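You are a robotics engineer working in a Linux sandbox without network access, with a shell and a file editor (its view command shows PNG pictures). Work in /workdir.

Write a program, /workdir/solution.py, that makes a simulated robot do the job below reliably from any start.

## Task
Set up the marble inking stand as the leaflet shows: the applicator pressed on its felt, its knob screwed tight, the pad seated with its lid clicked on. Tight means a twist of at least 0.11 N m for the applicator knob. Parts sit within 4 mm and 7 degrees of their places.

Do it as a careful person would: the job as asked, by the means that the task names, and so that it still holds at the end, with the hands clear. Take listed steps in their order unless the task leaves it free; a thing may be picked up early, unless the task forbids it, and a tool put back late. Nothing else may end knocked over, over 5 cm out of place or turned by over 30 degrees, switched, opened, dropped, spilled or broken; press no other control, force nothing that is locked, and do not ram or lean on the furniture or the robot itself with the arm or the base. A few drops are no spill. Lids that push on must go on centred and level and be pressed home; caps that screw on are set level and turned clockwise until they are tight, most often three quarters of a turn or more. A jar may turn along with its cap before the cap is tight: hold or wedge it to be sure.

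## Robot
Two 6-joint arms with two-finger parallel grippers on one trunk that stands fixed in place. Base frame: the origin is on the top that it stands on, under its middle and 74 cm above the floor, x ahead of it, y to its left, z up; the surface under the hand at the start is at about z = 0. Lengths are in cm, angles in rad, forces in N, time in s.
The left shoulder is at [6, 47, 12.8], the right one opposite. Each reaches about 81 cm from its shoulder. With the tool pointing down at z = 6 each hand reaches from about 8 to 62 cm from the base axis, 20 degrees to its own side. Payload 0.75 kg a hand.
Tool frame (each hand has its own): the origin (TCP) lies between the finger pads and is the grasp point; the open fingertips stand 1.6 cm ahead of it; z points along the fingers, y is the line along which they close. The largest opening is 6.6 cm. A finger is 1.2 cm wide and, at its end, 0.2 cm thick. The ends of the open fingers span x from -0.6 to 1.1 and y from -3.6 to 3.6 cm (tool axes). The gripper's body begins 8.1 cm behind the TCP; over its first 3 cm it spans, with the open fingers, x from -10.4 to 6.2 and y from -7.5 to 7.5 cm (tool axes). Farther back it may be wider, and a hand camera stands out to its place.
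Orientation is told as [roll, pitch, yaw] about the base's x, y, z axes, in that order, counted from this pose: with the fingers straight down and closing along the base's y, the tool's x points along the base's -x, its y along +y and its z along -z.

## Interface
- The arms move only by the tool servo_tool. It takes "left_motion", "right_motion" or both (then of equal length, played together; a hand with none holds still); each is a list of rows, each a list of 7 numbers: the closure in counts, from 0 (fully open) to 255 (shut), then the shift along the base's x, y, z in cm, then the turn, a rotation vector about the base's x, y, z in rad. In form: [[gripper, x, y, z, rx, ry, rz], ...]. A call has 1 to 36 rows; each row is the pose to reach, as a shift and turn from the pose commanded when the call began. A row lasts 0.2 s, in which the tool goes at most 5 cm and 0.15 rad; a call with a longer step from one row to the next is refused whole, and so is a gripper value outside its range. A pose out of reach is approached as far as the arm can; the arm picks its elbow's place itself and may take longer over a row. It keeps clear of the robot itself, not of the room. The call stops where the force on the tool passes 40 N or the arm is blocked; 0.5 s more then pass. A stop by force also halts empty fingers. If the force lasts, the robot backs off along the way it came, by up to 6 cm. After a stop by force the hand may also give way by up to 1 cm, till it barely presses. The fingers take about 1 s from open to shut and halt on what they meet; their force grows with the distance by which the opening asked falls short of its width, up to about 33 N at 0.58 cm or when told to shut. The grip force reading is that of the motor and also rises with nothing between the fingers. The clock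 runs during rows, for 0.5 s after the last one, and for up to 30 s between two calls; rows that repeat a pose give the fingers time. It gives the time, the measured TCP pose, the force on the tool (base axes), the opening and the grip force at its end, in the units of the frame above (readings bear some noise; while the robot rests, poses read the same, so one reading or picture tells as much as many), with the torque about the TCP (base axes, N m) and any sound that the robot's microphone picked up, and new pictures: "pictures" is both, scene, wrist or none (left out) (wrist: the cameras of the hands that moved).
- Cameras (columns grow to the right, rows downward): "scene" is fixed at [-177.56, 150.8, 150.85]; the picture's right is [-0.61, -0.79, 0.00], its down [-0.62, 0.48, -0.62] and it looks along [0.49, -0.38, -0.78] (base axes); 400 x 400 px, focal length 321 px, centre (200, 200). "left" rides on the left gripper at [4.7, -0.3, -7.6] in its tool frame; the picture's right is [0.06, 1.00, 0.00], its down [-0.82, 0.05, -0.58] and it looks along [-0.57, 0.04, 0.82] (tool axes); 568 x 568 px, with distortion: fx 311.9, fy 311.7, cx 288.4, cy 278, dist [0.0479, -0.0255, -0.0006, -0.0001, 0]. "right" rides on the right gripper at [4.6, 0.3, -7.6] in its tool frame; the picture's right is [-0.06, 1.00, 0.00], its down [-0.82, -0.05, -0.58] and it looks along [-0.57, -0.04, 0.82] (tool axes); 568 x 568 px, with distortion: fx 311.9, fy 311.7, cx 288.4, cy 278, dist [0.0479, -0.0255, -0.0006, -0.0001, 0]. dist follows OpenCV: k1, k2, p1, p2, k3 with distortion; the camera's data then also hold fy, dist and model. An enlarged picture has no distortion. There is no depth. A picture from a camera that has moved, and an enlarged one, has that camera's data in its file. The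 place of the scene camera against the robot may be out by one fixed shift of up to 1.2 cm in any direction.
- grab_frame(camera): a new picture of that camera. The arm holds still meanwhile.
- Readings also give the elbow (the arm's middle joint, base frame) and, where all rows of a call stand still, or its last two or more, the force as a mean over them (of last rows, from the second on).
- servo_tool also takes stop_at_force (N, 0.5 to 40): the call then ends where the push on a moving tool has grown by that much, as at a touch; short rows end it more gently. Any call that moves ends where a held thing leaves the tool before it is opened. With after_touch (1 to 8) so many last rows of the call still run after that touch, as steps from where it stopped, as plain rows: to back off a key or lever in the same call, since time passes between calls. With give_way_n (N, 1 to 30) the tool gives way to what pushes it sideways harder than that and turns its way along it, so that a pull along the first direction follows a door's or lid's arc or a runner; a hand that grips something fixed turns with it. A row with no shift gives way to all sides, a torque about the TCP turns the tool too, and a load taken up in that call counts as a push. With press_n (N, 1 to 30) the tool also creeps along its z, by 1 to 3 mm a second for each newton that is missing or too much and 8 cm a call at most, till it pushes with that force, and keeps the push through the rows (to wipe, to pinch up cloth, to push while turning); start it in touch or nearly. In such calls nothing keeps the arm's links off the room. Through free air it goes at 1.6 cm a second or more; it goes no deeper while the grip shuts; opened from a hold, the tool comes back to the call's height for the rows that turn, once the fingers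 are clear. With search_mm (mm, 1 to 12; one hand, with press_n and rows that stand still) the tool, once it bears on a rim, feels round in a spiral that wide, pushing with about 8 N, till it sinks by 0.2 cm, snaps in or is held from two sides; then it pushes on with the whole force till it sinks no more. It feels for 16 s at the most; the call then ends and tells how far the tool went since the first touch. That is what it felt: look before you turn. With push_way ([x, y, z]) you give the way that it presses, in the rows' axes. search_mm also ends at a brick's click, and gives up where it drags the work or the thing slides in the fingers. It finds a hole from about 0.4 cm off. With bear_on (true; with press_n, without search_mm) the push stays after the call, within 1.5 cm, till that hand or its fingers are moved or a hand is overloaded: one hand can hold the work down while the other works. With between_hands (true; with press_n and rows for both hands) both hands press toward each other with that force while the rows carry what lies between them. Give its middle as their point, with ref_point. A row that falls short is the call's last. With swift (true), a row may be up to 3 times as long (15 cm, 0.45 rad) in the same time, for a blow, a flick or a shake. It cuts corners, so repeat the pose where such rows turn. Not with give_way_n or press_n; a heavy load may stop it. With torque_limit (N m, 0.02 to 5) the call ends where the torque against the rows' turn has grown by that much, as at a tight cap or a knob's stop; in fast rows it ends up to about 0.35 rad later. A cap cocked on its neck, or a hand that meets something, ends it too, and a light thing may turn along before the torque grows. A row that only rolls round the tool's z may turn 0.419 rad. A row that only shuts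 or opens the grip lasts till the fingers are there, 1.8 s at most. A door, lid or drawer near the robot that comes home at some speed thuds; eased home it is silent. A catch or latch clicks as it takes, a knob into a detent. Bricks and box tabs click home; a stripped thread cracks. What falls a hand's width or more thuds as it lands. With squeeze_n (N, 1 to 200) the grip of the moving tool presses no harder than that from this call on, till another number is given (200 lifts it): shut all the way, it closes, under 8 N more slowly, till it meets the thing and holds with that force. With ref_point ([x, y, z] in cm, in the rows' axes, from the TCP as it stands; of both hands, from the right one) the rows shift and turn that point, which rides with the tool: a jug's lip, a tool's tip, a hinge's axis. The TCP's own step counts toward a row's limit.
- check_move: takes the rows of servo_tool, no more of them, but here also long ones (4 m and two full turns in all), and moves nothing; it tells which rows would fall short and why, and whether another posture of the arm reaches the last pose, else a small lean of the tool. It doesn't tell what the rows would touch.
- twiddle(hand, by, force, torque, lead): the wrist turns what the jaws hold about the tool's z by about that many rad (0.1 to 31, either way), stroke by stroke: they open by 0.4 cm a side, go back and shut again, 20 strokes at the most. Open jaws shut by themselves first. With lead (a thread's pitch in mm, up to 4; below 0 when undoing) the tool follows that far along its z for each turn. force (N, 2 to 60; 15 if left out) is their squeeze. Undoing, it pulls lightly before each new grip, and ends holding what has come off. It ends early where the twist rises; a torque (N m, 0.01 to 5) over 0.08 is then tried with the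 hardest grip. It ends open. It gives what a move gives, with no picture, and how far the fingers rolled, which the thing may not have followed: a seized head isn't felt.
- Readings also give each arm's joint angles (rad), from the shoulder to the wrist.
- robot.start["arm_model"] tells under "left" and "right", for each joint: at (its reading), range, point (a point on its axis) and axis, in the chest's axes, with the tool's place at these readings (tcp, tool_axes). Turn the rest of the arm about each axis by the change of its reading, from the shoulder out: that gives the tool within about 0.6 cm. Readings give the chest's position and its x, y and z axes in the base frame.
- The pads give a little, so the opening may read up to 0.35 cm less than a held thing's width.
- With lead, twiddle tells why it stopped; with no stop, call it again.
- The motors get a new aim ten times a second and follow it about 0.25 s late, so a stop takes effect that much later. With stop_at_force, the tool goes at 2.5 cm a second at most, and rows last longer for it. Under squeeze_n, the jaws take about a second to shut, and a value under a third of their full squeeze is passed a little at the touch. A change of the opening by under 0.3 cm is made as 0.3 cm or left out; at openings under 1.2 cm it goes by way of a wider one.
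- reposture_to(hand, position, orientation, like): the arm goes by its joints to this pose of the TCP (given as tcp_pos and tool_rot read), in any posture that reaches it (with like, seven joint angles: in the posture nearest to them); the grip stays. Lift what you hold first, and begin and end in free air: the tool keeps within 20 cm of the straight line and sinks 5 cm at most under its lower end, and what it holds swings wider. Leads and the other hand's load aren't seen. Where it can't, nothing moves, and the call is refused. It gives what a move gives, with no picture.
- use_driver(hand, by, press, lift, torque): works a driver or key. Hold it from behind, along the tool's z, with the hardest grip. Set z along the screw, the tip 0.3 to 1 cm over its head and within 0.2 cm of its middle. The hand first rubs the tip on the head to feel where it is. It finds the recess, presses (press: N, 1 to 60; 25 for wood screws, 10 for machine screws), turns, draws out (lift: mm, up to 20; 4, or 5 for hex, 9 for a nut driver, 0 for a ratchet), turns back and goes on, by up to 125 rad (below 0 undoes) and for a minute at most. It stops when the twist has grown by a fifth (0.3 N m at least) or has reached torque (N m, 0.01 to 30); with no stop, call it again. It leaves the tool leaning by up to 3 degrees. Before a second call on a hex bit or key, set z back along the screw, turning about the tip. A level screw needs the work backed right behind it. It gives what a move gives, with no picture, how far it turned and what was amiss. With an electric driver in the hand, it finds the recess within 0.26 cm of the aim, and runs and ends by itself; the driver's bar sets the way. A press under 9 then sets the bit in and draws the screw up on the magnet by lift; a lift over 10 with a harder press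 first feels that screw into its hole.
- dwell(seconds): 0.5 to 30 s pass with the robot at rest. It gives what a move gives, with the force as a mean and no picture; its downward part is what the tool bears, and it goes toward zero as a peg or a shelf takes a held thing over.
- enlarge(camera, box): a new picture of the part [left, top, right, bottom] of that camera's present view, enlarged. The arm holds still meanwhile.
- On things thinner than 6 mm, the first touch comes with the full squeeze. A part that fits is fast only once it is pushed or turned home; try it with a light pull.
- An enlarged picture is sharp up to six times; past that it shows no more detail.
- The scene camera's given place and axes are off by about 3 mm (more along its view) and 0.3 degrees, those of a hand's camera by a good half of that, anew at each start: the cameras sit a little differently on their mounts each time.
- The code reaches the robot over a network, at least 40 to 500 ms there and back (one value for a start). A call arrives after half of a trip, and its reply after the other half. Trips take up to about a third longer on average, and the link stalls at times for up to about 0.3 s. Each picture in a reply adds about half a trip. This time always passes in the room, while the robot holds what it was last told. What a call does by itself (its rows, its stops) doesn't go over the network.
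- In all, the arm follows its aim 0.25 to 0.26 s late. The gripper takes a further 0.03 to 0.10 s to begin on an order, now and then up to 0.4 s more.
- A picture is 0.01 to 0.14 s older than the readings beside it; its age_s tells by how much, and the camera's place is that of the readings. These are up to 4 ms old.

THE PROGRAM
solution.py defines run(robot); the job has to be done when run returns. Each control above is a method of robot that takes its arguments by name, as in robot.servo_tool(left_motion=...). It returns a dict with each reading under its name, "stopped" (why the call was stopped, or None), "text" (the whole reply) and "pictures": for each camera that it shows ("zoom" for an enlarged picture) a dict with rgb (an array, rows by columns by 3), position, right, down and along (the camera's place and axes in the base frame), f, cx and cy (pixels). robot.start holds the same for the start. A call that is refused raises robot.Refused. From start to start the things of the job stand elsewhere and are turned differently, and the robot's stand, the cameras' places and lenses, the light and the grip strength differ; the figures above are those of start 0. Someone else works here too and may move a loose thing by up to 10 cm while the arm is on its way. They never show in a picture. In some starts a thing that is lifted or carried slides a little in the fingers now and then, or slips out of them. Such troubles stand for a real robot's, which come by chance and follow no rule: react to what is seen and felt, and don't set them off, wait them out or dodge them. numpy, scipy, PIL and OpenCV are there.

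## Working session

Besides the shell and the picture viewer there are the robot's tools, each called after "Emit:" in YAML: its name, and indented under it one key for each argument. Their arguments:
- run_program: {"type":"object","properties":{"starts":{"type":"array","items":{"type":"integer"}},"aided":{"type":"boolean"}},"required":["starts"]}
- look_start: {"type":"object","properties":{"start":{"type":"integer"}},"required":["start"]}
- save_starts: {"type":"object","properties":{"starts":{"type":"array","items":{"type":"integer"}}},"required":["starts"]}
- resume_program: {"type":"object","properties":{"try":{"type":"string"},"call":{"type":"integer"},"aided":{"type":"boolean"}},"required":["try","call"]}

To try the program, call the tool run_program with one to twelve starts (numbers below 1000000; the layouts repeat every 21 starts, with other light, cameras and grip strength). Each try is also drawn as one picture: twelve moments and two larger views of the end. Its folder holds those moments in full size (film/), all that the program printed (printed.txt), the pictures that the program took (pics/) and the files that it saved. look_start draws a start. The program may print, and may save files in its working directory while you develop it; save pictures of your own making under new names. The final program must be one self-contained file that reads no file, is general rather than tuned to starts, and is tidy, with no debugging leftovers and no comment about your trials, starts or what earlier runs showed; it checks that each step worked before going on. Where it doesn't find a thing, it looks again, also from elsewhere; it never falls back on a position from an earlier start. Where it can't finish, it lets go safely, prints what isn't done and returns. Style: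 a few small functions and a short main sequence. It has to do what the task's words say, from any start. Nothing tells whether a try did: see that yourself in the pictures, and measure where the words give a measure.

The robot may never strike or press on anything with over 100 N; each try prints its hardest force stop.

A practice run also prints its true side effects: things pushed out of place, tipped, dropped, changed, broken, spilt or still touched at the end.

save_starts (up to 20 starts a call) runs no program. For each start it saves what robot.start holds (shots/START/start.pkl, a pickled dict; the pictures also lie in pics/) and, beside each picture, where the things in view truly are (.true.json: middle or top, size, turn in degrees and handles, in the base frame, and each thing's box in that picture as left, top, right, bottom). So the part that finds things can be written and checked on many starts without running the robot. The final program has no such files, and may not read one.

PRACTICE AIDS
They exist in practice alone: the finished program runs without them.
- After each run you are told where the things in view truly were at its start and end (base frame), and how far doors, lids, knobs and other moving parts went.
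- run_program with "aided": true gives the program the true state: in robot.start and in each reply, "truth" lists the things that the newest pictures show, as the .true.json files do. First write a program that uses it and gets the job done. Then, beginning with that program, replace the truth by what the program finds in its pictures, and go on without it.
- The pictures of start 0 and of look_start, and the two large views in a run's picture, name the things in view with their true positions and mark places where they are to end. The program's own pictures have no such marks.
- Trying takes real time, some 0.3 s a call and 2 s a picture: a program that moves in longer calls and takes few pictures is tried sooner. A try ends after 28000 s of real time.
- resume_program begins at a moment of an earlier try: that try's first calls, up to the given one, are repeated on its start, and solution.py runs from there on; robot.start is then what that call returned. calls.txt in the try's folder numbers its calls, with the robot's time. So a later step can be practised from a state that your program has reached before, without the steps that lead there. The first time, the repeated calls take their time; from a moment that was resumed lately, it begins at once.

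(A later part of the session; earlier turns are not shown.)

```bash
cd /workdir && wc -l src/*.py && cat src/60_handle.py
```

```text
   57 src/10_geometry.py
   68 src/20_shapes.py
  255 src/30_vision.py
  207 src/40_arm.py
  156 src/50_find.py
  298 src/60_handle.py
  195 src/70_knob.py
   71 src/80_job.py
 1307 total


# ---------------------------------------------------------------- taking

@dataclass
class Handling:
    """How a part is held and put in; lengths in cm."""
    seat: np.ndarray    # its place in the stand's frame
    tips: float         # height of the fingertips over its underside
    rim: float          # height over the seat at which it can first catch on something
    play: float         # how closely it has to be lined up
    sunk: float         # height over the seat below which it counts as in
    asides: list        # steps (tool axes) that show it against a plain background over its seat
    squeeze: float = 200
    press: float = 0    # the push, in N, up to which it is pressed home
    parting: float = 4  # the push under which it is let go; kept up over the felt, which a tug would peel off


HANDLING = {
    FELT: Handling(shift(SMALL_POCKET, 0, POCKET_FLOOR), -0.1, 0.65, 0.08, 0.25, [], squeeze=10),
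    BLOCK: Handling(shift(SMALL_POCKET, 0, POCKET_FLOOR + 0.3), 0.8, 0.4, 0.055, 0.25, [(0.8, 0)], press=16, parting=10),
    KNOB: Handling(shift(SMALL_POCKET, 0, POCKET_FLOOR + 0.3 + BLOCK_TOP), 1.65, 0.3, 0.06, 0.05, [(0, 5), (0, -5)],
                   press=8, parting=14),
    PAD: Handling(shift(LARGE_POCKET, 0, POCKET_FLOOR), 0.85, 0.65, 0.055, 0.25, [(1.0, 0)]),
    LID: Handling(shift(LARGE_POCKET, 0, POCKET_FLOOR + PAD_SHOULDER), 0.45, 0.65, 0.06, 0.7, [(1.2, 0)], press=28),
}


def flat_grasps(shape):
    """Tool poses in a flat part's frame.

    The felt may also be taken near an end, or by its ends; a block under its knob so that the camera sees past that.
    """
    spots = [(0, -0.4)] + (shape is FELT) * [(0, 1.8), (0, -1.8), (0.5, 0), (0.5, 1), (0.5, -1)]
    pitches = (-0.15, -0.3, -0.45) if shape.veils else (0, 0.15, -0.15, 0.3, -0.3, 0.45, -0.45)
    return [turn(z=(across + flip) * math.pi) @ shift(along, 0, HANDLING[shape].tips) @ turn(y=pitch) @ DOWN
            @ np.linalg.inv(FINGERTIP) for (across, along), flip, pitch in product(spots, (0, 1), pitches)]


def width_of(shape, grasp):
    return np.ptp(shape.points @ grasp[:3, 1])


def grasp_merit(bench, hand, shape, pose, grasp):
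    """A good grasp suits the arm, is upright and central, and keeps both fingertips high."""
    tool, width = pose @ grasp, width_of(shape, grasp)
    tips = place(tool @ FINGERTIP, [[0, side * (width / 2 + 0.6), 0] for side in (-1, 1)])
    return (suitability(bench, hand, tool) + 0.5 * min(0, clearance(hand.side, tool @ shift(z=-7 - SWOOP)))
            - 3 * lean(tool @ DOWN) + 4 * tips[:, 2].min() - 0.4 * (width + np.linalg.norm((grasp @ FINGERTIP)[:2, 3])))


def close_in(bench, hand, shape, pose, grasps, later_merit=lambda grasp: 0):
    """Bring the open hand to the best of some grasps while watching the part; gives that grasp and the part's pose."""
    for grasp in bench.rank(grasps, lambda option: grasp_merit(bench, hand, shape, pose, option) + later_merit(option))[:6]:
        hand.travel(pose @ grasp @ shift(z=-7 - SWOOP))
        if hand.reaches(pose @ grasp):
            break
    for back, cm in ((7, 0.7), (3.5, 0.4), (0.7, 0.2), (0.7, 0.2), (0.7, 0.2)):
        if back == 3.5:
            hand.grip(width_of(shape, grasp) + 2)
        hand.swoop(pose @ grasp @ shift(z=-back), -(pose @ grasp)[:3, 2])
        picture = hand.look()
        seen = refit(picture, shape, pose, doubt(shape, cm))
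        if shape is PAD:
            seen = past_shadow(picture, seen)
        if seen.support < (0.45 if fills(picture, shape, seen.pose) else 0.8):
            raise Trouble(f"the {shape.name} has moved")
        pose = bench.known[shape] = seen.pose
        miss = between(pose @ grasp, picture.tool)[:3, 3]
        if back < 1 and abs(miss[:2]).max() < 0.15:
            break
    hand.move(hand.aim @ shift(z=-miss[2]), step=0.3)
    return grasp, pose


def seize(bench, hand, shape, *choices):
    hand.grasp, pose = close_in(bench, hand, shape, *choices)
    hand.ease_off()
    hand.pinch(width_of(shape, hand.grasp), HANDLING[shape].squeeze)
    hand.load, hand.held = shape, between(hand.pose, pose)


def locate_in_reach(bench, hand, shape):
    """Find a part; if it lies too near the trunk to be gripped, first slide it out with the fingertips on its top."""
    pose = locate(bench, hand, shape)
    x, y, _ = middle(shape, pose)
    if math.hypot(x, y) > 11 or over_stand(hand, shape, pose):
        return pose
    top = shift(x, y, place(pose, shape.points)[:, 2].min() + shape.size[2] + 0.5) @ turn(z=math.atan2(y, max(x, 3)))
    close_in(bench, hand, shape, pose, [between(pose, top @ turn(y=pitch) @ spin @ DOWN @ np.linalg.inv(FINGERTIP))
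                                        for pitch, spin in product((0.2, 0.4), SPINS[::3])])
    hand.grip(2)
    outward = shift(*6 * top[:3, 0])
    hand.follow([hand.aim] * 10 + straight_path(hand.aim, outward @ hand.aim, 0.4), press_n=3, push_way=[0, 0, -1])
    bench.known[shape] = outward @ pose
    hand.release()
    return locate(bench, hand, shape)


def lift(hand):
    hand.move(shift(z=4) @ hand.aim)
    check_hold(hand, 0.3)


def check_hold(hand, cm):
    """See how the part now sits in the fingers: they keep it centred and square, but it can slide and pitch."""
    shape, picture = hand.load, hand.look()
    guess = picture.tool @ offset(as_step(hand.held @ hand.grasp) * [1, 0, 1, 0, 1, 0]) @ np.linalg.inv(hand.grasp)
    across = abs(hand.grasp[:3, 1])
    freedom = np.r_[1 - 0.8 * across, 0.3 + 0.7 * across]
    seen = fit(picture, shape, guess, doubt(shape, cm) * freedom)
    if seen.support < 0.65:
        seen = best_fit([seen, fit(picture, shape, guess, doubt(shape, 0.8) * freedom)])
    if seen.support < 0.45 or not hand.holds:
        raise Trouble(f"the {shape.name} has slipped in the fingers")
    hand.held = between(picture.tool, seen.pose)


# ---------------------------------------------------------------- placing

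HOVER, BOARD_TOP, HEADROOM = 0.25, 0.8, 3.0
DETOURS = [np.zeros(2)] + [far * turn(z=k * math.pi / 4)[:2, 0] for far in (5, 10) for k in range(8)]


def tool_at(hand, goal):
    """The tool pose that brings the held part to a pose in the stand's frame."""
    return hand.stand @ goal @ np.linalg.inv(hand.held)


def obstacles(bench, hand):
    """Upright cylinders (x, y, top, radius) round the boards and the things on the table."""
    loose = [(shape, shift(z=BOARD_TOP) @ pose) for shape, pose in bench.known.items()
             if shape not in (STAND, hand.load, *bench.seated)]
    clouds = [place(pose, shape.points) for shape, pose in [(STAND, hand.stand), *bench.on_stand(hand.stand), *loose]]
    return np.array([[0, 0, BOARD_TOP, 100]] + [
        [*cloud.mean(axis=0)[:2], cloud[:, 2].max(), np.linalg.norm((cloud - cloud.mean(axis=0))[:, :2], axis=1).max()]
        for cloud in clouds])


def skim(hand, way, things):
    """The way at the least heights at which the hand and its load clear the things, rising in good time."""
    balls = np.vstack([HAND, np.pad(place(hand.held, hand.load.points[::7]), ((0, 0), (0, 1)))])
    centres, spots = np.array([place(tool, balls[:, :3]) for tool in way])[:, :, None], np.array(way)[:, :3, 3]
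    near = np.linalg.norm(centres[..., :2] - things[:, :2], axis=-1) < balls[:, 3:] + things[:, 3] + 1.5
    rises = np.where(near, things[:, 2] + HEADROOM + balls[:, 3:] - centres[..., 2], -np.inf).max(axis=(1, 2))
    heights = (spots[:, 2] + rises - cdist(spots[:, :2], spots[:, :2])).max(axis=1)
    return [shift(z=height - tool[2, 3]) @ tool for height, tool in zip(heights, way)]


def carry(bench, hand, end):
    """Carry the held part low, round other things rather than over them, so that a slip does no harm."""
    direct, things = [hand.aim, *joint_path(hand.side, hand.aim, end)], obstacles(bench, hand)
    bulges = np.sin(np.linspace(0, math.pi, len(direct)))
    ways = [(skim(hand, [shift(*bulge * detour) @ tool for bulge, tool in zip(bulges, direct)], things), detour)
            for detour in DETOURS]
    way, _ = max(ways, key=lambda option: comfort(hand, *option[0][::2]) - np.array(option[0])[:, 2, 3].mean()
                 - 0.08 * np.linalg.norm(option[1]))
    hand.move(*way, end, step=2.5)


def miss_of(bench, hand, goal, cm=0.3):
    """Look at the stand and tell by how much the held part misses a pose in its frame."""
    picture = hand.look()
    track_stand(bench, hand, picture, cm, [(hand.load, picture.tool @ hand.held)])
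    return as_step(between(hand.stand @ goal, picture.tool @ hand.held))


def hover_height(hand):
    """How high over its seat the held part, and the fingertips beside it, are just clear of the rim."""
    tips = place(between(hand.held, FINGERTIP), list(product((-0.5, 0.5), (-2, 2), [0])))
    return HANDLING[hand.load].rim + HOVER - min(0, tips[:, 2].min())


def line_up(bench, hand, seat, slack):
    """Let the held part hover just over its seat; tells whether it is closely enough in line to go in."""
    shape, how = hand.load, HANDLING[hand.load]
    above = shift(z=SWOOP + 1) @ tool_at(hand, seat)
    if how.asides:
        hand.move(above, max((above @ shift(*step) for step in how.asides), key=lambda tool: comfort(hand, tool)))
        check_hold(hand, 0.2)
    for attempt, extra in enumerate((1.5, 0, 0, 0, 0, 0)):
        hover = shift(z=hover_height(hand) + extra) @ seat
        hand.swoop(tool_at(hand, hover), hand.stand[:3, 2])
        miss = miss_of(bench, hand, hover, 0.5 if extra else 0.3)
        sideways = abs(miss[:2]) + (shape is not KNOB) * abs(miss[5]) * np.array(shape.size[1::-1]) / 2
        if not extra and sideways.max() < how.play + slack + 0.005 * attempt and abs(miss[2]) < HOVER:
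            return True
    return False


def insert(bench, hand, seat):
    """Lower the held part into its seat.

    The felt is let drop the last bit. The knob is never lifted for another go: it may bring the block up with it.
    """
    carry(bench, hand, shift(z=SWOOP + 1) @ tool_at(hand, seat))
    slack = 0
    for _ in range(6):
        if not line_up(bench, hand, seat, slack):
            slack += 0.02
        elif hand.load is FELT:
            return
        else:
            hand.move(shift(*-(hover_height(hand) + 0.2) * hand.stand[:3, 2]) @ hand.aim, step=0.4)
            if hand.load is KNOB or miss_of(bench, hand, seat)[2] < HANDLING[hand.load].sunk:
                return
    raise Trouble(f"the {hand.load.name} would not go in")


def press(bench, hand, shape):
    """Press a part home in small steps: the lid until it clicks, the others until the push is reached."""
    for _ in range(20):
        enough = hand.push > HANDLING[shape].press
        hand.follow([shift(z=0 if enough else -0.15) @ hand.aim] * 4)
        clicked = any(sound in either.sounds for either in bench.hands for sound in ("snap", "click"))
        if clicked if shape is LID else enough:
            return
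    raise Trouble(f"the {shape.name} did not go home")


def seats(shape):
    return [HANDLING[shape].seat @ flip for flip in (np.eye(4), HALF_TURN)]


def seat_taken(bench, hand, picture, shape):
    """The seat in which the picture shows a flat part to sit, or None if it matches better lying on the rim."""
    cover = [(KNOB, hand.stand @ bench.seated.get(KNOB, HANDLING[KNOB].seat))] * (shape is not FELT)
    nudges = [shift(), shift(0.7, 0, 0.3), shift(-0.7, 0, 0.3), shift(0, 0.7, 0.3), shift(0, -0.7, 0.3)]
    seat, seen = max(((seat, fit(picture, shape, hand.stand @ nudge @ seat, doubt(shape, 0.3), cover))
                      for seat, nudge in product(seats(shape)[:2 if shape is LID else 1], nudges)),
                     key=lambda option: option[1].support)
    miss = as_step(between(hand.stand @ seat, seen.pose))
    square = np.linalg.norm(miss[:2]) < 0.3 and -0.8 < miss[2] < 0.5 and np.linalg.norm(miss[3:]) < 0.11
    return seat if square and seen.support > 0.6 and fills(picture, shape, seen.pose) else None


def inspect(bench, hand, shape):
    """See that a flat part sits in its seat now that the hand has let go."""
    picture, seat = hand.look(), HANDLING[shape].seat
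    bench.known[shape] = hand.stand @ seat
    track_stand(bench, hand, picture, also_behind=[(shape, hand.stand @ seat)] * (shape is not FELT))
    if seat_taken(bench, hand, picture, shape) is None:
        raise Trouble(f"the {shape.name} does not sit in its place")
    bench.seated[shape] = seat


def put_in(bench, hand, shape):
    """Take a flat part and put it in its seat, with the camera over the stand's near end."""

    def seat_merit(seat, grasp):
        return suitability(bench, hand, hand.stand @ seat @ grasp) + np.sign(seat[0, 3]) * (seat @ grasp)[0, 0]

    seize(bench, hand, shape, locate_in_reach(bench, hand, shape), flat_grasps(shape),
          lambda grasp: max(seat_merit(seat, grasp) for seat in seats(shape)))
    lift(hand)
    insert(bench, hand, max(seats(shape), key=lambda seat: seat_merit(seat, np.linalg.inv(hand.held))))


def square_up(bench, hand, quarter_turns):
    """Push a felt that hangs on the rim into its pocket, with the fingertips sliding on the stand's top."""
    top = shift(SMALL_POCKET, 0, STAND_TOP)
    grasps = [turn(z=(flip + quarter_turns / 2) * math.pi) @ turn(y=pitch) @ DOWN @ np.linalg.inv(FINGERTIP)
              for flip, pitch in product((0, 1), (0, 0.2, -0.2, 0.4, -0.4))]
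    grasp = max(grasps, key=lambda option: grasp_merit(bench, hand, FELT, hand.stand @ top, option))
    hand.travel(shift(z=3 + SWOOP) @ hand.stand @ top @ grasp)
    for height, cm in ((3, 1), (0.7, 0.5), (0.7, 0.3)):
        hand.swoop(shift(z=height) @ hand.stand @ top @ grasp)
        track_stand(bench, hand, hand.look(), cm, [(STRAY_FELT, hand.stand @ top)])
    hand.move(shift(z=-0.6) @ hand.aim, step=0.3)
    hand.follow([hand.aim] * 10, press_n=2)
    hand.grip(width_of(FELT, grasp) - 0.1)
    hand.release()


def fit_felt(bench, hand, shape):
    """Drop the felt into its pocket, or square it up if it already lies over that."""
    if bench.troubles % 4 and fills(bench.view, shape, hand.stand @ HANDLING[shape].seat):
        for quarter_turns in (1, 0):
            square_up(bench, hand, quarter_turns)
    else:
        put_in(bench, hand, shape)
        hand.release()
    inspect(bench, hand, shape)


def fit_flat(bench, hand, shape):
    """Put the block, the pad or the lid in, unless it already sits there, and press it home."""
    bench.seated.pop(shape, None)
    last_seen_there = bench.troubles and over_stand(hand, shape, bench.known[shape])
    seat = seat_taken(bench, hand, bench.view, shape) if last_seen_there else None
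    if seat is None:
        put_in(bench, hand, shape)
    else:
        seize(bench, hand, shape, hand.stand @ seat, flat_grasps(shape))
    if HANDLING[shape].press:
        press(bench, hand, shape)
    hand.release(HANDLING[shape].parting)
    inspect(bench, hand, shape)
```

```bash
cd /workdir && cat src/70_knob.py src/80_job.py
```

```text
# ---------------------------------------------------------------- the knob

THREAD, PITCH = 0.65, 0.1
TIGHT, ROLL_FRICTION = 0.16, 0.04
END_GRASPS = [shift(z=KNOB_TOP / 2) @ turn(z=pitch) @ turn(y=-math.pi / 2) @ turn(z=flip * math.pi) @ DOWN
              @ shift(z=0.4) @ np.linalg.inv(FINGERTIP) for pitch in (0, 0.25, -0.25, 0.5, -0.5) for flip in (0.5, -0.5)]


def side_grasps(slants, flips=(0,)):
    """Tool poses on the side of the knob's head; the tool leans toward the knob's top by a slant."""
    return [shift(z=KNOB_HEAD + min(slant, 0) / 4) @ turn(z=roll) @ turn(y=slant - math.pi / 2) @ turn(z=flip) @ DOWN
            @ shift(z=0.75 - abs(roll)) @ np.linalg.inv(FINGERTIP)
            for slant, flip, roll in product(slants, flips, (0, 0.2, -0.2))]


def top_grasp(spin=0.0):
    return shift(z=HANDLING[KNOB].tips + FINGERTIP[2, 3]) @ turn(z=spin) @ DOWN


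def set_down(bench, hand, goal):
    """Put the held knob down at a pose in the stand's frame."""
    carry(bench, hand, shift(z=SWOOP + 1.5) @ tool_at(hand, goal) @ shift(z=-7))
    for back, cm in ((7, 0.8), (3, 0.4), (0, 0.3)):
        if back != 3:
            check_hold(hand, 0.2)
        hand.swoop(shift(z=1.2) @ tool_at(hand, goal) @ shift(z=-back))
        miss = miss_of(bench, hand, goal, cm)
    hand.move(shift(z=-(goal[:3, :3] @ miss[:3])[2] - 0.1) @ hand.aim, step=0.4)
    hand.release()
    bench.known[KNOB] = hand.stand @ goal


def turn_knob_up(bench, hand, pose):
    """Stand the knob up in the empty large pocket; if it lies awkwardly or is on its head, first lay it there."""
    floor, steep = HANDLING[PAD].seat, side_grasps((0.7, 0.6, 0.8))

    def is_steep(grasp):
        return any(grasp is option for option in steep)

    def goals(grasp):
        return [floor @ spin @ (np.eye(4) if is_steep(grasp) else ON_ITS_SIDE) for spin in SPINS]

    def goal_merit(goal, grasp):
        next_grasp = 0 if is_steep(grasp) else suitability(bench, hand, hand.stand @ goal @ steep[0])
        return suitability(bench, hand, hand.stand @ goal @ grasp) + next_grasp

    if pose[2, 2] < -0.8:
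        grasps = side_grasps((-0.8, -0.9), (0, math.pi))
        pose = hand.stand @ shift(*between(hand.stand, pose)[:3, 3]) @ DOWN
        grasp = bench.rank(grasps, lambda option: max(goal_merit(goal, option) for goal in goals(option))
                           + max(grasp_merit(bench, hand, KNOB, pose @ spin, option) for spin in SPINS))[0]
        spin = bench.rank(SPINS, lambda option: grasp_merit(bench, hand, KNOB, pose @ option, grasp))[0]
        seize(bench, hand, KNOB, pose @ spin, [grasp])
    else:
        grasps = steep + side_grasps((0, 0.2, 0.4, -0.2, -0.4), (0, math.pi)) + END_GRASPS
        seize(bench, hand, KNOB, pose, grasps, lambda grasp: 4.5 * is_steep(grasp))
    lift(hand)
    set_down(bench, hand, bench.rank(goals(hand.grasp), lambda goal: goal_merit(goal, hand.grasp))[0])


def stand_knob_up(bench, hand, shape):
    """Leave the knob standing upright, and give its pose."""
    bench.seated.pop(shape, None)
    for turns_left in (3, 2, 1, 0):
        pose = locate_in_reach(bench, hand, shape)
        if lean(pose) < 0.6:
            if over_stand(hand, shape, pose):
                bench.seated[shape] = between(hand.stand, pose)
            return pose
        if turns_left:
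            turn_knob_up(bench, hand, pose)
    raise Trouble("the knob does not stand up")


def rolled(hand, tool, spin):
    """The tool pose with the wrist rolled to an angle."""
    return tool @ turn(z=spin - joints_for(hand.side, tool)[5])


def free_roll(hand):
    """First and last angle of the longest stretch over which the wrist has room to roll over the stud."""
    tool = hand.stand @ HANDLING[KNOB].seat @ top_grasp()
    spins = np.arange(-2.8, 2.85, 0.1)
    rooms = np.array([min(clearance(hand.side, rolled(hand, tool, spin)), 32 - reach_ahead(rolled(hand, tool, spin)))
                      for spin in spins])
    free = groupby(zip(spins, rooms >= min(1, np.percentile(rooms, 70))), key=lambda pair: pair[1])
    longest = max((list(group) for ok, group in free if ok), key=len)
    return longest[0][0], longest[-1][0]


def steady_twist(hand):
    readings = [hand.twist]
    for _ in range(4):
        hand.follow([hand.aim])
        readings.append(hand.twist)
    return np.mean(readings)


def tighten(hand, friction):
    """Turn on in small steps until the twist is well over what counts as tight; tells whether it got there."""
    for _ in range(24):
        twist = steady_twist(hand) - friction
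        if twist > TIGHT:
            break
        hand.follow([hand.aim @ turn(z=0.04 if twist < TIGHT / 3 else 0.02)])
    return twist > 0.85 * TIGHT


def regrip(hand, pose, roll):
    """Take the knob on the stud anew: centred, and no lower than its head, or the fingers would prise the block up."""
    tool = rolled(hand, hand.stand @ pose @ shift(z=0.3) @ top_grasp(), roll)
    for _ in range(5):
        hand.swoop(tool, hand.stand[:3, 2])
        miss = between(tool, hand.pose)[:3, 3]
        if np.linalg.norm(miss[:2]) < 0.13 and abs(miss[2]) < 0.25:
            break
    hand.pinch(KNOB.size[1])


def screw(bench, hand):
    """Turn the knob that stands on the stud, stroke by stroke, until it is tight."""
    seat, (first, last) = HANDLING[KNOB].seat, free_roll(hand)
    frictions, height = [ROLL_FRICTION], between(seat, bench.seated[KNOB])[2, 3]
    while height > -3 * PITCH:
        pose, stroke = shift(z=max(0, height)) @ seat, max(last - 0.6 - first, (last - first) / 2)
        if hand.holds:
            stroke = min(stroke, 2)
        else:
            hand.travel(shift(z=SWOOP) @ rolled(hand, hand.stand @ pose @ top_grasp(), first), 0)
            if len(frictions) == 1:
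                track_stand(bench, hand, hand.look(), 0.8)
            regrip(hand, pose, first)
        bench.seated[KNOB] = pose
        hand.follow([shift(z=-0.04 * angle) @ hand.aim @ turn(z=angle)
                     for angle in np.linspace(0, stroke, math.ceil(stroke / 0.14) + 1)[1:]], torque_limit=0.1)
        friction = max(ROLL_FRICTION, np.median(frictions))
        if (hand.reading["stopped"] or hand.twist - friction > 0.08) and tighten(hand, friction):
            return
        frictions.append(hand.twist)
        height -= PITCH * stroke / (2 * math.pi)
        hand.grip(KNOB.size[1] + 1.7)
    raise Trouble("the knob does not get tight")


def stud_is_bare(bench, hand):
    """Whether the steel stud shows on the seated block."""
    seat = HANDLING[KNOB].seat
    picture = look_over(bench, hand, (hand.stand @ seat)[:3, 3], np.arange(8) * math.pi / 4, 14)
    track_stand(bench, hand, picture)
    colours = picture.inside(place(hand.stand @ seat, turned((0.6, 0.2), (0.6, 1.05))))
    return not colours.size or np.percentile(colours @ STEEL, 90) > 0.2


def work_onto_stud(bench, hand, seat):
    """Twist the knob to and fro until it has sunk onto the stud, steering it back to the middle each time."""
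    for slack in (0, 0.03, 0.06, 0.09, 0.12, 0.15):
        hand.move(hand.aim @ turn(z=0.6), shift(z=-0.1) @ hand.aim)
        miss = miss_of(bench, hand, seat)
        if miss[2] < HANDLING[KNOB].sunk + slack and np.linalg.norm(miss[:2]) < 0.24 + slack:
            return
        hand.move(shift(*-(hand.stand @ seat)[:3, :2] @ miss[:2]) @ hand.aim)
    raise Trouble("the knob would not go onto the stud")


def put_knob_on(bench, hand):
    """Set the upright knob on the stud, with the wrist rolled back for the first stroke."""
    seat, pose = HANDLING[KNOB].seat, stand_knob_up(bench, hand, KNOB)
    bench.seated.pop(KNOB, None)
    upright = hand.stand @ shift(*between(hand.stand, pose)[:3, 3])
    seize(bench, hand, KNOB, upright, [top_grasp(k * math.pi / 4) for k in range(8)])
    lift(hand)
    start = between(hand.stand, rolled(hand, tool_at(hand, seat), free_roll(hand)[0]) @ hand.held)
    on_thread = seat @ shift(z=THREAD) @ turn(z=heading(start))
    insert(bench, hand, on_thread)
    work_onto_stud(bench, hand, on_thread)
    hand.load = None


def fit_knob(bench, hand, shape):
    """Put the knob on the block and screw it tight; after trouble, first see what still sits where."""
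    seat = HANDLING[shape].seat
    if bench.troubles and seat_taken(bench, hand, bench.view, BLOCK) is None:
        fit_flat(bench, hand, BLOCK_UNDER_KNOB)
    if not bench.troubles or stud_is_bare(bench, hand):
        put_knob_on(bench, hand)
    if shape not in bench.seated or not np.allclose(bench.seated[shape][:2], seat[:2]):
        bench.seated[shape] = seat @ shift(z=THREAD)
    bench.known[shape] = hand.stand @ seat
    screw(bench, hand)
    press(bench, hand, shape)
    hand.release(HANDLING[shape].parting)
    bench.seated[shape] = seat
    inspect(bench, hand, BLOCK)


# ---------------------------------------------------------------- the job

STEPS = [(FELT, fit_felt, "the felt laid in the small pocket"),
         (KNOB, stand_knob_up, "the knob stood up ready"),
         (BLOCK, fit_flat, "the applicator pressed on its felt"),
         (KNOB, fit_knob, "the knob screwed tight"),
         (PAD, fit_flat, "the pad seated in the large pocket"),
         (LID, fit_flat, "the lid clicked on")]
ATTEMPTS = 8


def let_go(bench, hand):
    """After trouble: put back what the hand still holds, or note where it was lost, and draw the hand back."""
    hand.ease_off()
    if hand.load and hand.holds:
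        tool = bench.known[hand.load] @ np.linalg.inv(hand.held)
        carry(bench, hand, shift(z=SWOOP + 2) @ tool)
        for height in (3, 2, 1, 0.2):
            if hand.push < 2 * TOUCH:
                hand.move(shift(z=height) @ tool)
    elif hand.load:
        bench.known[hand.load] = shift(*hand.pose[:2, 3], 1) @ turn(z=heading(hand.pose))
    hand.release()


def stretch(bench, hand, shape):
    """How far a hand has to reach for a part and its seat; the knob's seat and a way round the trunk count more."""
    part, seat = bench.known[shape][:2, 3], (bench.known[STAND] @ HANDLING[shape].seat)[:2, 3]
    behind_trunk = part[0] < 10 and part[1] * hand.side < 0
    distances = np.linalg.norm([part, seat] - shoulder(hand.side)[:2], axis=1)
    return max(distances + [20 * behind_trunk, 4 * (shape is KNOB)])


def persist(robot, bench, shape, step):
    """Do one step with the nearer hand, trying again after trouble; tells whether it got done."""
    lost = not bench.known
    for bench.troubles in range(ATTEMPTS):
        try:
            for hand in bench.hands:
                if hand.closure:
                    let_go(bench, hand)
            if lost:
                survey(bench)
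            hand, other = sorted(bench.hands, key=lambda either: stretch(bench, either, shape))
            if not np.allclose(other.aim, other.rest, atol=0.01):
                other.travel(other.rest)
            if hand.stand is None or bench.troubles:
                study_stand(bench, hand)
            step(bench, hand, shape)
            return True
        except (Trouble, robot.Refused) as trouble:
            print(f"{shape.name}: {trouble}")
            lost = isinstance(trouble, Lost) or not bench.known
    return False


def run(robot):
    bench, undone = Bench(robot), list(STEPS)
    while undone and persist(robot, bench, *undone[0][:2]):
        undone.pop(0)
    for hand in bench.hands:
        with suppress(Trouble, robot.Refused):
            if hand.closure:
                let_go(bench, hand)
        with suppress(Trouble, robot.Refused):
            if hand.closure:
                hand.release()
            hand.travel(high_view(hand, *SURVEY_VIEWS[-1]))
    print("Not done: " + ", ".join(text for *_, text in undone) if undone else "The inking stand is set up.")
```

```bash
cd /workdir && cat src/10_geometry.py src/20_shapes.py src/40_arm.py
```

```text
import math
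from contextlib import suppress
from dataclasses import dataclass, field, replace
from itertools import groupby, product

import cv2
import numpy as np
from scipy.ndimage import gaussian_filter, maximum_filter1d
from scipy.spatial.distance import cdist
from scipy.spatial.transform import Rotation

UP = np.array([0.0, 0.0, 1.0])


# ---------------------------------------------------------------- poses (4 x 4, cm and rad)

def shift(x=0.0, y=0.0, z=0.0):
    pose = np.eye(4)
    pose[:3, 3] = x, y, z
    return pose


def turn(x=0.0, y=0.0, z=0.0):
    pose = np.eye(4)
    pose[:3, :3] = Rotation.from_rotvec([x, y, z]).as_matrix()
    return pose


def offset(step):
    return shift(*step[:3]) @ turn(*step[3:])


def as_step(pose):
    return np.r_[pose[:3, 3], Rotation.from_matrix(pose[:3, :3]).as_rotvec()]


def between(a, b):
    """Pose b in the frame of pose a."""
    return np.linalg.inv(a) @ b


def place(pose, points):
    return np.asarray(points, float) @ pose[:3, :3].T + pose[:3, 3]


def heading(pose):
    return math.atan2(pose[1, 0], pose[0, 0])


def lean(pose):
    return math.acos(np.clip(pose[2, 2], -1, 1))


DOWN = turn(y=math.pi)
HALF_TURN = turn(z=math.pi)
SPINS = [turn(z=angle) for angle in np.arange(24) * math.pi / 12]



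# ---------------------------------------------------------------- the things, as convex pieces

# Weights on log R, G, B that make a piece stand out from the table.
WHITE, DARK, WOOD, STEEL = (0, 0.2, 0.8), (-0.3, -0.7, 0), (2.2, -2.4, 0), (-1.5, 0, 1.5)
EITHER = (0.3, 0.7, 0)    # lighter or darker, as the light falls


def slab(length, width, low, high, x=0.0, bevel=0.0):
    corners = np.array(list(product((-1, 1), repeat=3)), float)
    half = np.array([length, width, high - low]) / 2 - bevel
    rounding = np.array([d for d in product((0, 1), repeat=3) if any(d)], float)
    rounding *= bevel / np.linalg.norm(rounding, axis=1, keepdims=True)
    return (corners[:, None] * (half + rounding)).reshape(-1, 3) + [x, 0, (low + high) / 2]


def turned(*profile):
    angles = np.linspace(0, 2 * math.pi, 40, endpoint=False)
    return np.array([[r * math.cos(a), r * math.sin(a), z] for r, z in profile for a in angles])


@dataclass(frozen=True)
class Shape:
    """Solid pieces that give the outline, marks on top of them, and veils that hide it; z = 0 is the underside."""
    name: str
    tone: tuple
    size: tuple
    pieces: list = field(compare=False)
    marks: list = field(compare=False, default_factory=list)
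    veils: list = field(compare=False, default_factory=list)

    @property
    def points(self):
        return np.vstack(self.pieces + [cloud for cloud, _ in self.marks])


STAND_TOP, POCKET_FLOOR, SMALL_POCKET, LARGE_POCKET = 2.1, 1.45, -4.7, 3.6
BLOCK_TOP, STUD_TOP, PAD_SHOULDER, LID_TOP = 2.0, 2.95, 1.4, 1.3
KNOB_MIDDLE, KNOB_HEAD, KNOB_TOP = 2.1, 2.7, 3.8

STAND = Shape("stand", WHITE, (17.6, 9.6, STAND_TOP),
              [np.vstack([turned((0.8, STAND_TOP)) + [8 * a, 4 * b, 0] for a in (-1, 1) for b in (-1, 1)])],
              [(slab(5.76, 3.76, STAND_TOP, STAND_TOP, SMALL_POCKET), DARK),
               (slab(7.76, 5.36, STAND_TOP, STAND_TOP, LARGE_POCKET), DARK)])
FELT = Shape("felt", WHITE, (5.4, 3.4, 0.3), [slab(5.4, 3.4, 0, 0.3, bevel=0.1)])
BLOCK = Shape("block", WOOD, (5.6, 3.6, BLOCK_TOP), [slab(5.6, 3.6, 0, BLOCK_TOP, bevel=0.08)],
              [(turned((0.3, BLOCK_TOP), (0.3, STUD_TOP)), STEEL)])
PAD = Shape("pad", DARK, (7.6, 5.2, 2.3),
            [slab(7.6, 5.2, 0, PAD_SHOULDER, bevel=0.21), slab(6.9, 4.5, 1, 1.9, bevel=0.12),
             slab(6.18, 3.78, 1, 2.3, bevel=0.1)],
            [(slab(6.18, 3.78, 1.8, 2.3, bevel=0.1), EITHER)])
LID = Shape("lid", DARK, (7.6, 5.2, LID_TOP), [slab(7.6, 5.2, 0, LID_TOP, bevel=0.04)],
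            [(slab(5.3, 4.25, LID_TOP, LID_TOP, 0.67), WHITE)])
KNOB = Shape("knob", WOOD, (3.5, 2.7, 2.8),
             [turned((0.98, 0), (1.0, 0.3), (0.77, 0.8)), turned((0.77, 0.8), (0.77, 1.38)),
              turned((0.77, 1.38), (1.09, 1.75), (1.3, 2.07), (1.39, 2.45), (1.4, 2.7), (1.36, 3.1), (1.2, 3.5),
                     (0.95, KNOB_TOP))])
ON_ITS_SIDE = shift(z=1.4) @ turn(y=1.46) @ shift(z=-KNOB_MIDDLE)
ON_ITS_HEAD = shift(z=KNOB_TOP) @ turn(y=math.pi)
STRAY_FELT = replace(FELT, veils=[slab(7, 5, 0, 0.3)])
BLOCK_UNDER_KNOB = replace(BLOCK, marks=[], veils=[turned((1.1, BLOCK_TOP), (1.6, 4.5), (1.6, 6.4))])


def finger(width, side):
    """Tip corners (near and far from the camera) and a point up each of their edges, in the tool frame."""
    points = np.array([[0.94, 0, 1.58], [-0.11, 0, 1.58], [1.57, 2.3, -2.4], [-1.81, 0.47, -2.97]])
    return (points + [0, width / 2, 0]) * [1, side, 1]


# ---------------------------------------------------------------- the arms

LEFT, RIGHT = 1, -1
UPPER_ARM, FOREARM, WRIST, CRANK, STRETCH = 30.59, 30.0, 20.0, 0.1974, 59.8
JOINT_RANGE = np.array([[-3.05, -1.815, 0.035, -3.05, 0.15, -3.05], [3.05, 1.22, 3.107, 3.05, 2.2, 3.05]])

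# Balls (x, y, z, radius in the tool frame) that cover the hand and its open fingers.
HAND_BODY = np.array([[-8, 0, -12.5, 3.2], [4.7, 0, -7.8, 1.9], [0, 6, -9.5, 2.2], [0, -6, -9.5, 2.2],
                      [0, 0, -15, 4.5], [0, 0, -22, 4.5]])
FINGERS = np.array([[x, side * y, z, radius] for side in (-1, 1)
                    for x, y, z, radius in [(0.4, 2.6, 0.3, 0.8), (0.2, 3.3, -1.8, 1.5), (0, 3.9, -4.5, 2.3)]])
HAND = np.vstack([HAND_BODY, FINGERS])
FINGERTIP, WIDEST = shift(0.42, 0, 1.58), 6.6
CLEAR_HEIGHT, SWOOP, TOUCH = 13.5, 4.5, 5


def shoulder(side):
    return np.array([6.0, 47.0 * side, 12.8])


def tool_pose(side, joints):
    """Forward kinematics; joints are swing, shoulder, elbow, and the wrist's roll, bend and roll."""
    swing, lift, elbow, roll, bend, spin = joints
    return (shift(*shoulder(side)) @ turn(z=swing) @ turn(y=lift + CRANK) @ shift(z=UPPER_ARM) @ turn(y=elbow - CRANK)
            @ shift(z=FOREARM) @ turn(z=roll) @ turn(y=bend) @ turn(z=spin) @ shift(z=WRIST))


def joints_for(side, pose):
    x, y, z = place(pose, [0, 0, -WRIST]) - shoulder(side)
    span = np.clip(math.hypot(x, y, z), 5, STRETCH)
    slope, swing = math.atan2(math.hypot(x, y), z), math.atan2(y, x)
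    upper = slope - math.acos((UPPER_ARM ** 2 + span ** 2 - FOREARM ** 2) / (2 * UPPER_ARM * span))
    fore = slope + math.acos((FOREARM ** 2 + span ** 2 - UPPER_ARM ** 2) / (2 * FOREARM * span))
    wrist = Rotation.from_matrix(between(turn(z=swing) @ turn(y=fore), pose)[:3, :3]).as_euler("ZYZ")
    return np.array([swing, upper - CRANK, fore - upper + CRANK, *wrist])


def within_reach(side, pose):
    return tool_pose(side, np.clip(joints_for(side, pose), *JOINT_RANGE))


def clearance(side, pose):
    """Room to spare in cm from the joints' ends, the table, the robot's trunk and shoulder, and the room's sides."""
    joints = joints_for(side, pose)
    centres, radii = place(pose, HAND[:, :3]), HAND[:, 3]
    elbow_y = shoulder(side)[1] + UPPER_ARM * math.sin(joints[1] + CRANK) * math.sin(joints[0])
    spare = [15 * min((joints - JOINT_RANGE[0]).min(), (JOINT_RANGE[1] - joints).min()), 6 * (joints[4] - 0.15),
             STRETCH + 0.7 - np.linalg.norm(place(pose, [0, 0, -WRIST]) - shoulder(side)),
             56 - abs(elbow_y), 58 - (abs(centres[:, 1]) + radii).max(), (centres[:, 2] - radii)[:len(HAND_BODY)].min() - 0.7]
    for x, y, top, radius in [(0, 0, 9, 5), (0, 0, 200, 3), (6, 47 * side, 8.3, 11.7), (6, 47 * side, 24, 5.5)]:
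        sideways, above = np.hypot(centres[:, 0] - x, centres[:, 1] - y) - radius, centres[:, 2] - top
        outside = np.hypot(np.maximum(sideways, 0), np.maximum(above, 0))
        spare.append((outside + np.minimum(np.maximum(sideways, above), 0) - radii).min())
    return min(spare)


def gap_to(shape, pose, tool):
    """Distance from the hand and its fingers to the box round a thing."""
    centres, points = place(between(pose, tool), HAND[:, :3]), shape.points
    return (np.linalg.norm(centres - np.clip(centres, points.min(axis=0), points.max(axis=0)), axis=1) - HAND[:, 3]).min()


def joint_path(side, start, end):
    a, b = joints_for(side, start), joints_for(side, end)
    count = math.ceil(max(np.abs(b - a).sum() / 0.13, np.abs(b - a)[:3].sum() / 0.07, 1))
    return [tool_pose(side, joints) for joints in np.linspace(a, b, count + 1)[1:]]


def straight_path(start, end, step):
    move = end[:3, 3] - start[:3, 3]
    twist = as_step(between(start, end))[3:]
    count = math.ceil(max(np.linalg.norm(move) / step, np.linalg.norm(twist) / 0.12, 1))
    return [shift(*move * part) @ start @ turn(*twist * part) for part in np.linspace(0, 1, count + 1)[1:]]


class Trouble(Exception):
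    """A step went wrong and has to be tried again."""


class Lost(Trouble):
    """A thing is not where it was last seen."""


class Hand:
    """One arm with its gripper and camera. Its poses are those that the arm reads, good only near each other."""

    def __init__(self, robot, side):
        self.robot, self.side, self.name = robot, side, "left" if side == LEFT else "right"
        self.reading, self.closure, self.sounds = robot.start, 0, ""
        self.aim, self.rest = self.pose, shift(24, 30 * side, 22) @ DOWN
        self.mount = self.nominal_mount = between(self.pose, camera_pose(robot.start["pictures"][self.name]))
        self.table = self.stand = self.load = self.grasp = self.held = self.pinched = None

    @property
    def pose(self):
        pose = shift(*self.reading[self.name + "_tcp_pos"])
        pose[:3, :3] = Rotation.from_euler("xyz", self.reading[self.name + "_tool_rot"]).as_matrix()
        return pose @ DOWN

    @property
    def width(self):
        return self.reading[self.name + "_gripper_width"]

    @property
    def push(self):
        return self.reading[self.name + "_wrist_force"][2]

    @property
    def twist(self):
        return -self.pose[:3, 2] @ self.reading[self.name + "_moment"]

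    def motion(self, poses):
        return {self.name + "_motion": [[self.closure, *(pose[:3, 3] - self.aim[:3, 3]).round(4).tolist(),
                                         *as_step(pose @ np.linalg.inv(self.aim))[3:].round(5).tolist()] for pose in poses]}

    def reaches(self, pose):
        return "fall short" not in self.robot.check_move(**self.motion([pose]))["text"]

    def follow(self, poses, **options):
        """Command the poses row by row. A stop is trouble, unless it was asked for by a torque limit."""
        if min(clearance(self.side, pose) for pose in poses) < min(-1.5, clearance(self.side, self.aim)) - 1:
            raise Trouble(f"the {self.name} arm has no room there")
        for first in range(0, len(poses), 36):
            goal = self.command(poses[first:first + 36], **options)
            if self.reading["stopped"] and "torque_limit" in options:
                return
            if self.reading["stopped"]:
                raise Trouble(f"the {self.name} arm was stopped: {self.reading['stopped']}")
            if len(straight_path(self.aim, goal, 2.5)) > 1:
                ways_out = [shift(x, y, 2) @ self.aim for x, y in product((0, -3, 3), repeat=2)]
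                self.command(straight_path(self.aim, max(ways_out, key=lambda pose: clearance(self.side, pose)), 1.5))
                raise Trouble(f"the {self.name} arm fell short")

    def command(self, poses, **options):
        rows = [within_reach(self.side, pose) for pose in poses]
        self.reading = self.robot.servo_tool(**self.motion(rows), pictures="none", **options)
        self.sounds += str(self.reading.get("heard") or "")
        self.aim = self.pose if self.reading["stopped"] or "out of reach" in self.reading["text"] else rows[-1]
        return rows[-1]

    def move(self, *poses, step=1.5):
        self.follow([row for a, b in zip((self.aim, *poses), poses) for row in straight_path(a, b, step)] + [poses[-1]])

    def travel(self, pose, height=CLEAR_HEIGHT):
        """Swing to a pose at a safe height, with the arm drawn in on the way if the direct way is tight."""
        start, end = (shift(z=max(0, height - tool[2, 3])) @ tool for tool in (self.aim, pose))
        drawn_in = [tool_pose(self.side, [swing, *joints_for(self.side, self.rest)[1:5], spin])
                    for swing, *_, spin in (joints_for(self.side, start), joints_for(self.side, end))]
        ways = [[row for a, b in zip(stops, stops[1:]) for row in joint_path(self.side, a, b)]
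                for stops in ([start, end], [start, *drawn_in, end])]
        way = min(ways, key=lambda rows: sum(0.02 + max(0, 1 - clearance(self.side, row)) ** 2 for row in rows))
        self.follow(straight_path(self.aim, start, 2) + [shift(z=max(0, height - row[2, 3])) @ row for row in way]
                    + straight_path(end, pose, 2) + [pose])

    def swoop(self, pose, back=UP):
        """Come to a pose from well back, so that the joints' friction holds them the same way each time.

        Most of what the tool then misses by is taken off later commands, unless it has touched something.
        """
        start = shift(*SWOOP * back) @ pose
        self.follow(straight_path(self.aim, start, 1.5) + [start] + straight_path(start, pose, 0.6) + [pose])
        if self.push < TOUCH:
            self.aim = self.aim @ offset(0.7 * as_step(between(self.aim, self.pose)))

    def ease_off(self, push=TOUCH - 1):
        """Take back the command until the tool leans on things with no more than that push."""
        for _ in range(14):
            if self.push > push:
                self.move(shift(z=0.25) @ self.aim)
                self.aim = self.pose

    def grip(self, width, **options):
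        self.closure = round(255 * (1 - min(width / WIDEST, 1)))
        self.follow([self.aim] * 3, **options)

    def pinch(self, width, squeeze=200):
        """Shut the fingers on something of a known width."""
        self.pinched = width
        self.grip(0, squeeze_n=squeeze)
        if not self.holds:
            raise Lost("the fingers missed")

    @property
    def holds(self):
        return self.closure == 255 and abs(self.width - self.pinched) < 0.55

    def release(self, push=TOUCH - 1):
        self.ease_off(push)
        self.load = None
        self.grip(self.width + 1.5, squeeze_n=200)
        self.move(self.aim @ shift(z=-7), step=1.0)
        self.grip(WIDEST)

    def look(self):
        shot = self.robot.grab_frame(camera=self.name)["pictures"][self.name]
        tool = camera_pose(shot) @ np.linalg.inv(self.nominal_mount)
        return Picture(shot, tool, tool @ self.mount, self.width, self.table)

    def calibrate(self):
        """Learn the table's colour, and from the open fingers where the camera really sits."""
        picture = self.look()
        picture.hidden = picture.border
        fingers = Shape("fingers", DARK, (), [finger(self.width, side) for side in (-1, 1)])
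        seen = fit(picture, fingers, picture.tool, (0.2, 0.2, 0.2, 0.002, 0.002, 0.002))
        self.mount, self.table = between(seen.pose, picture.camera), picture.table
```

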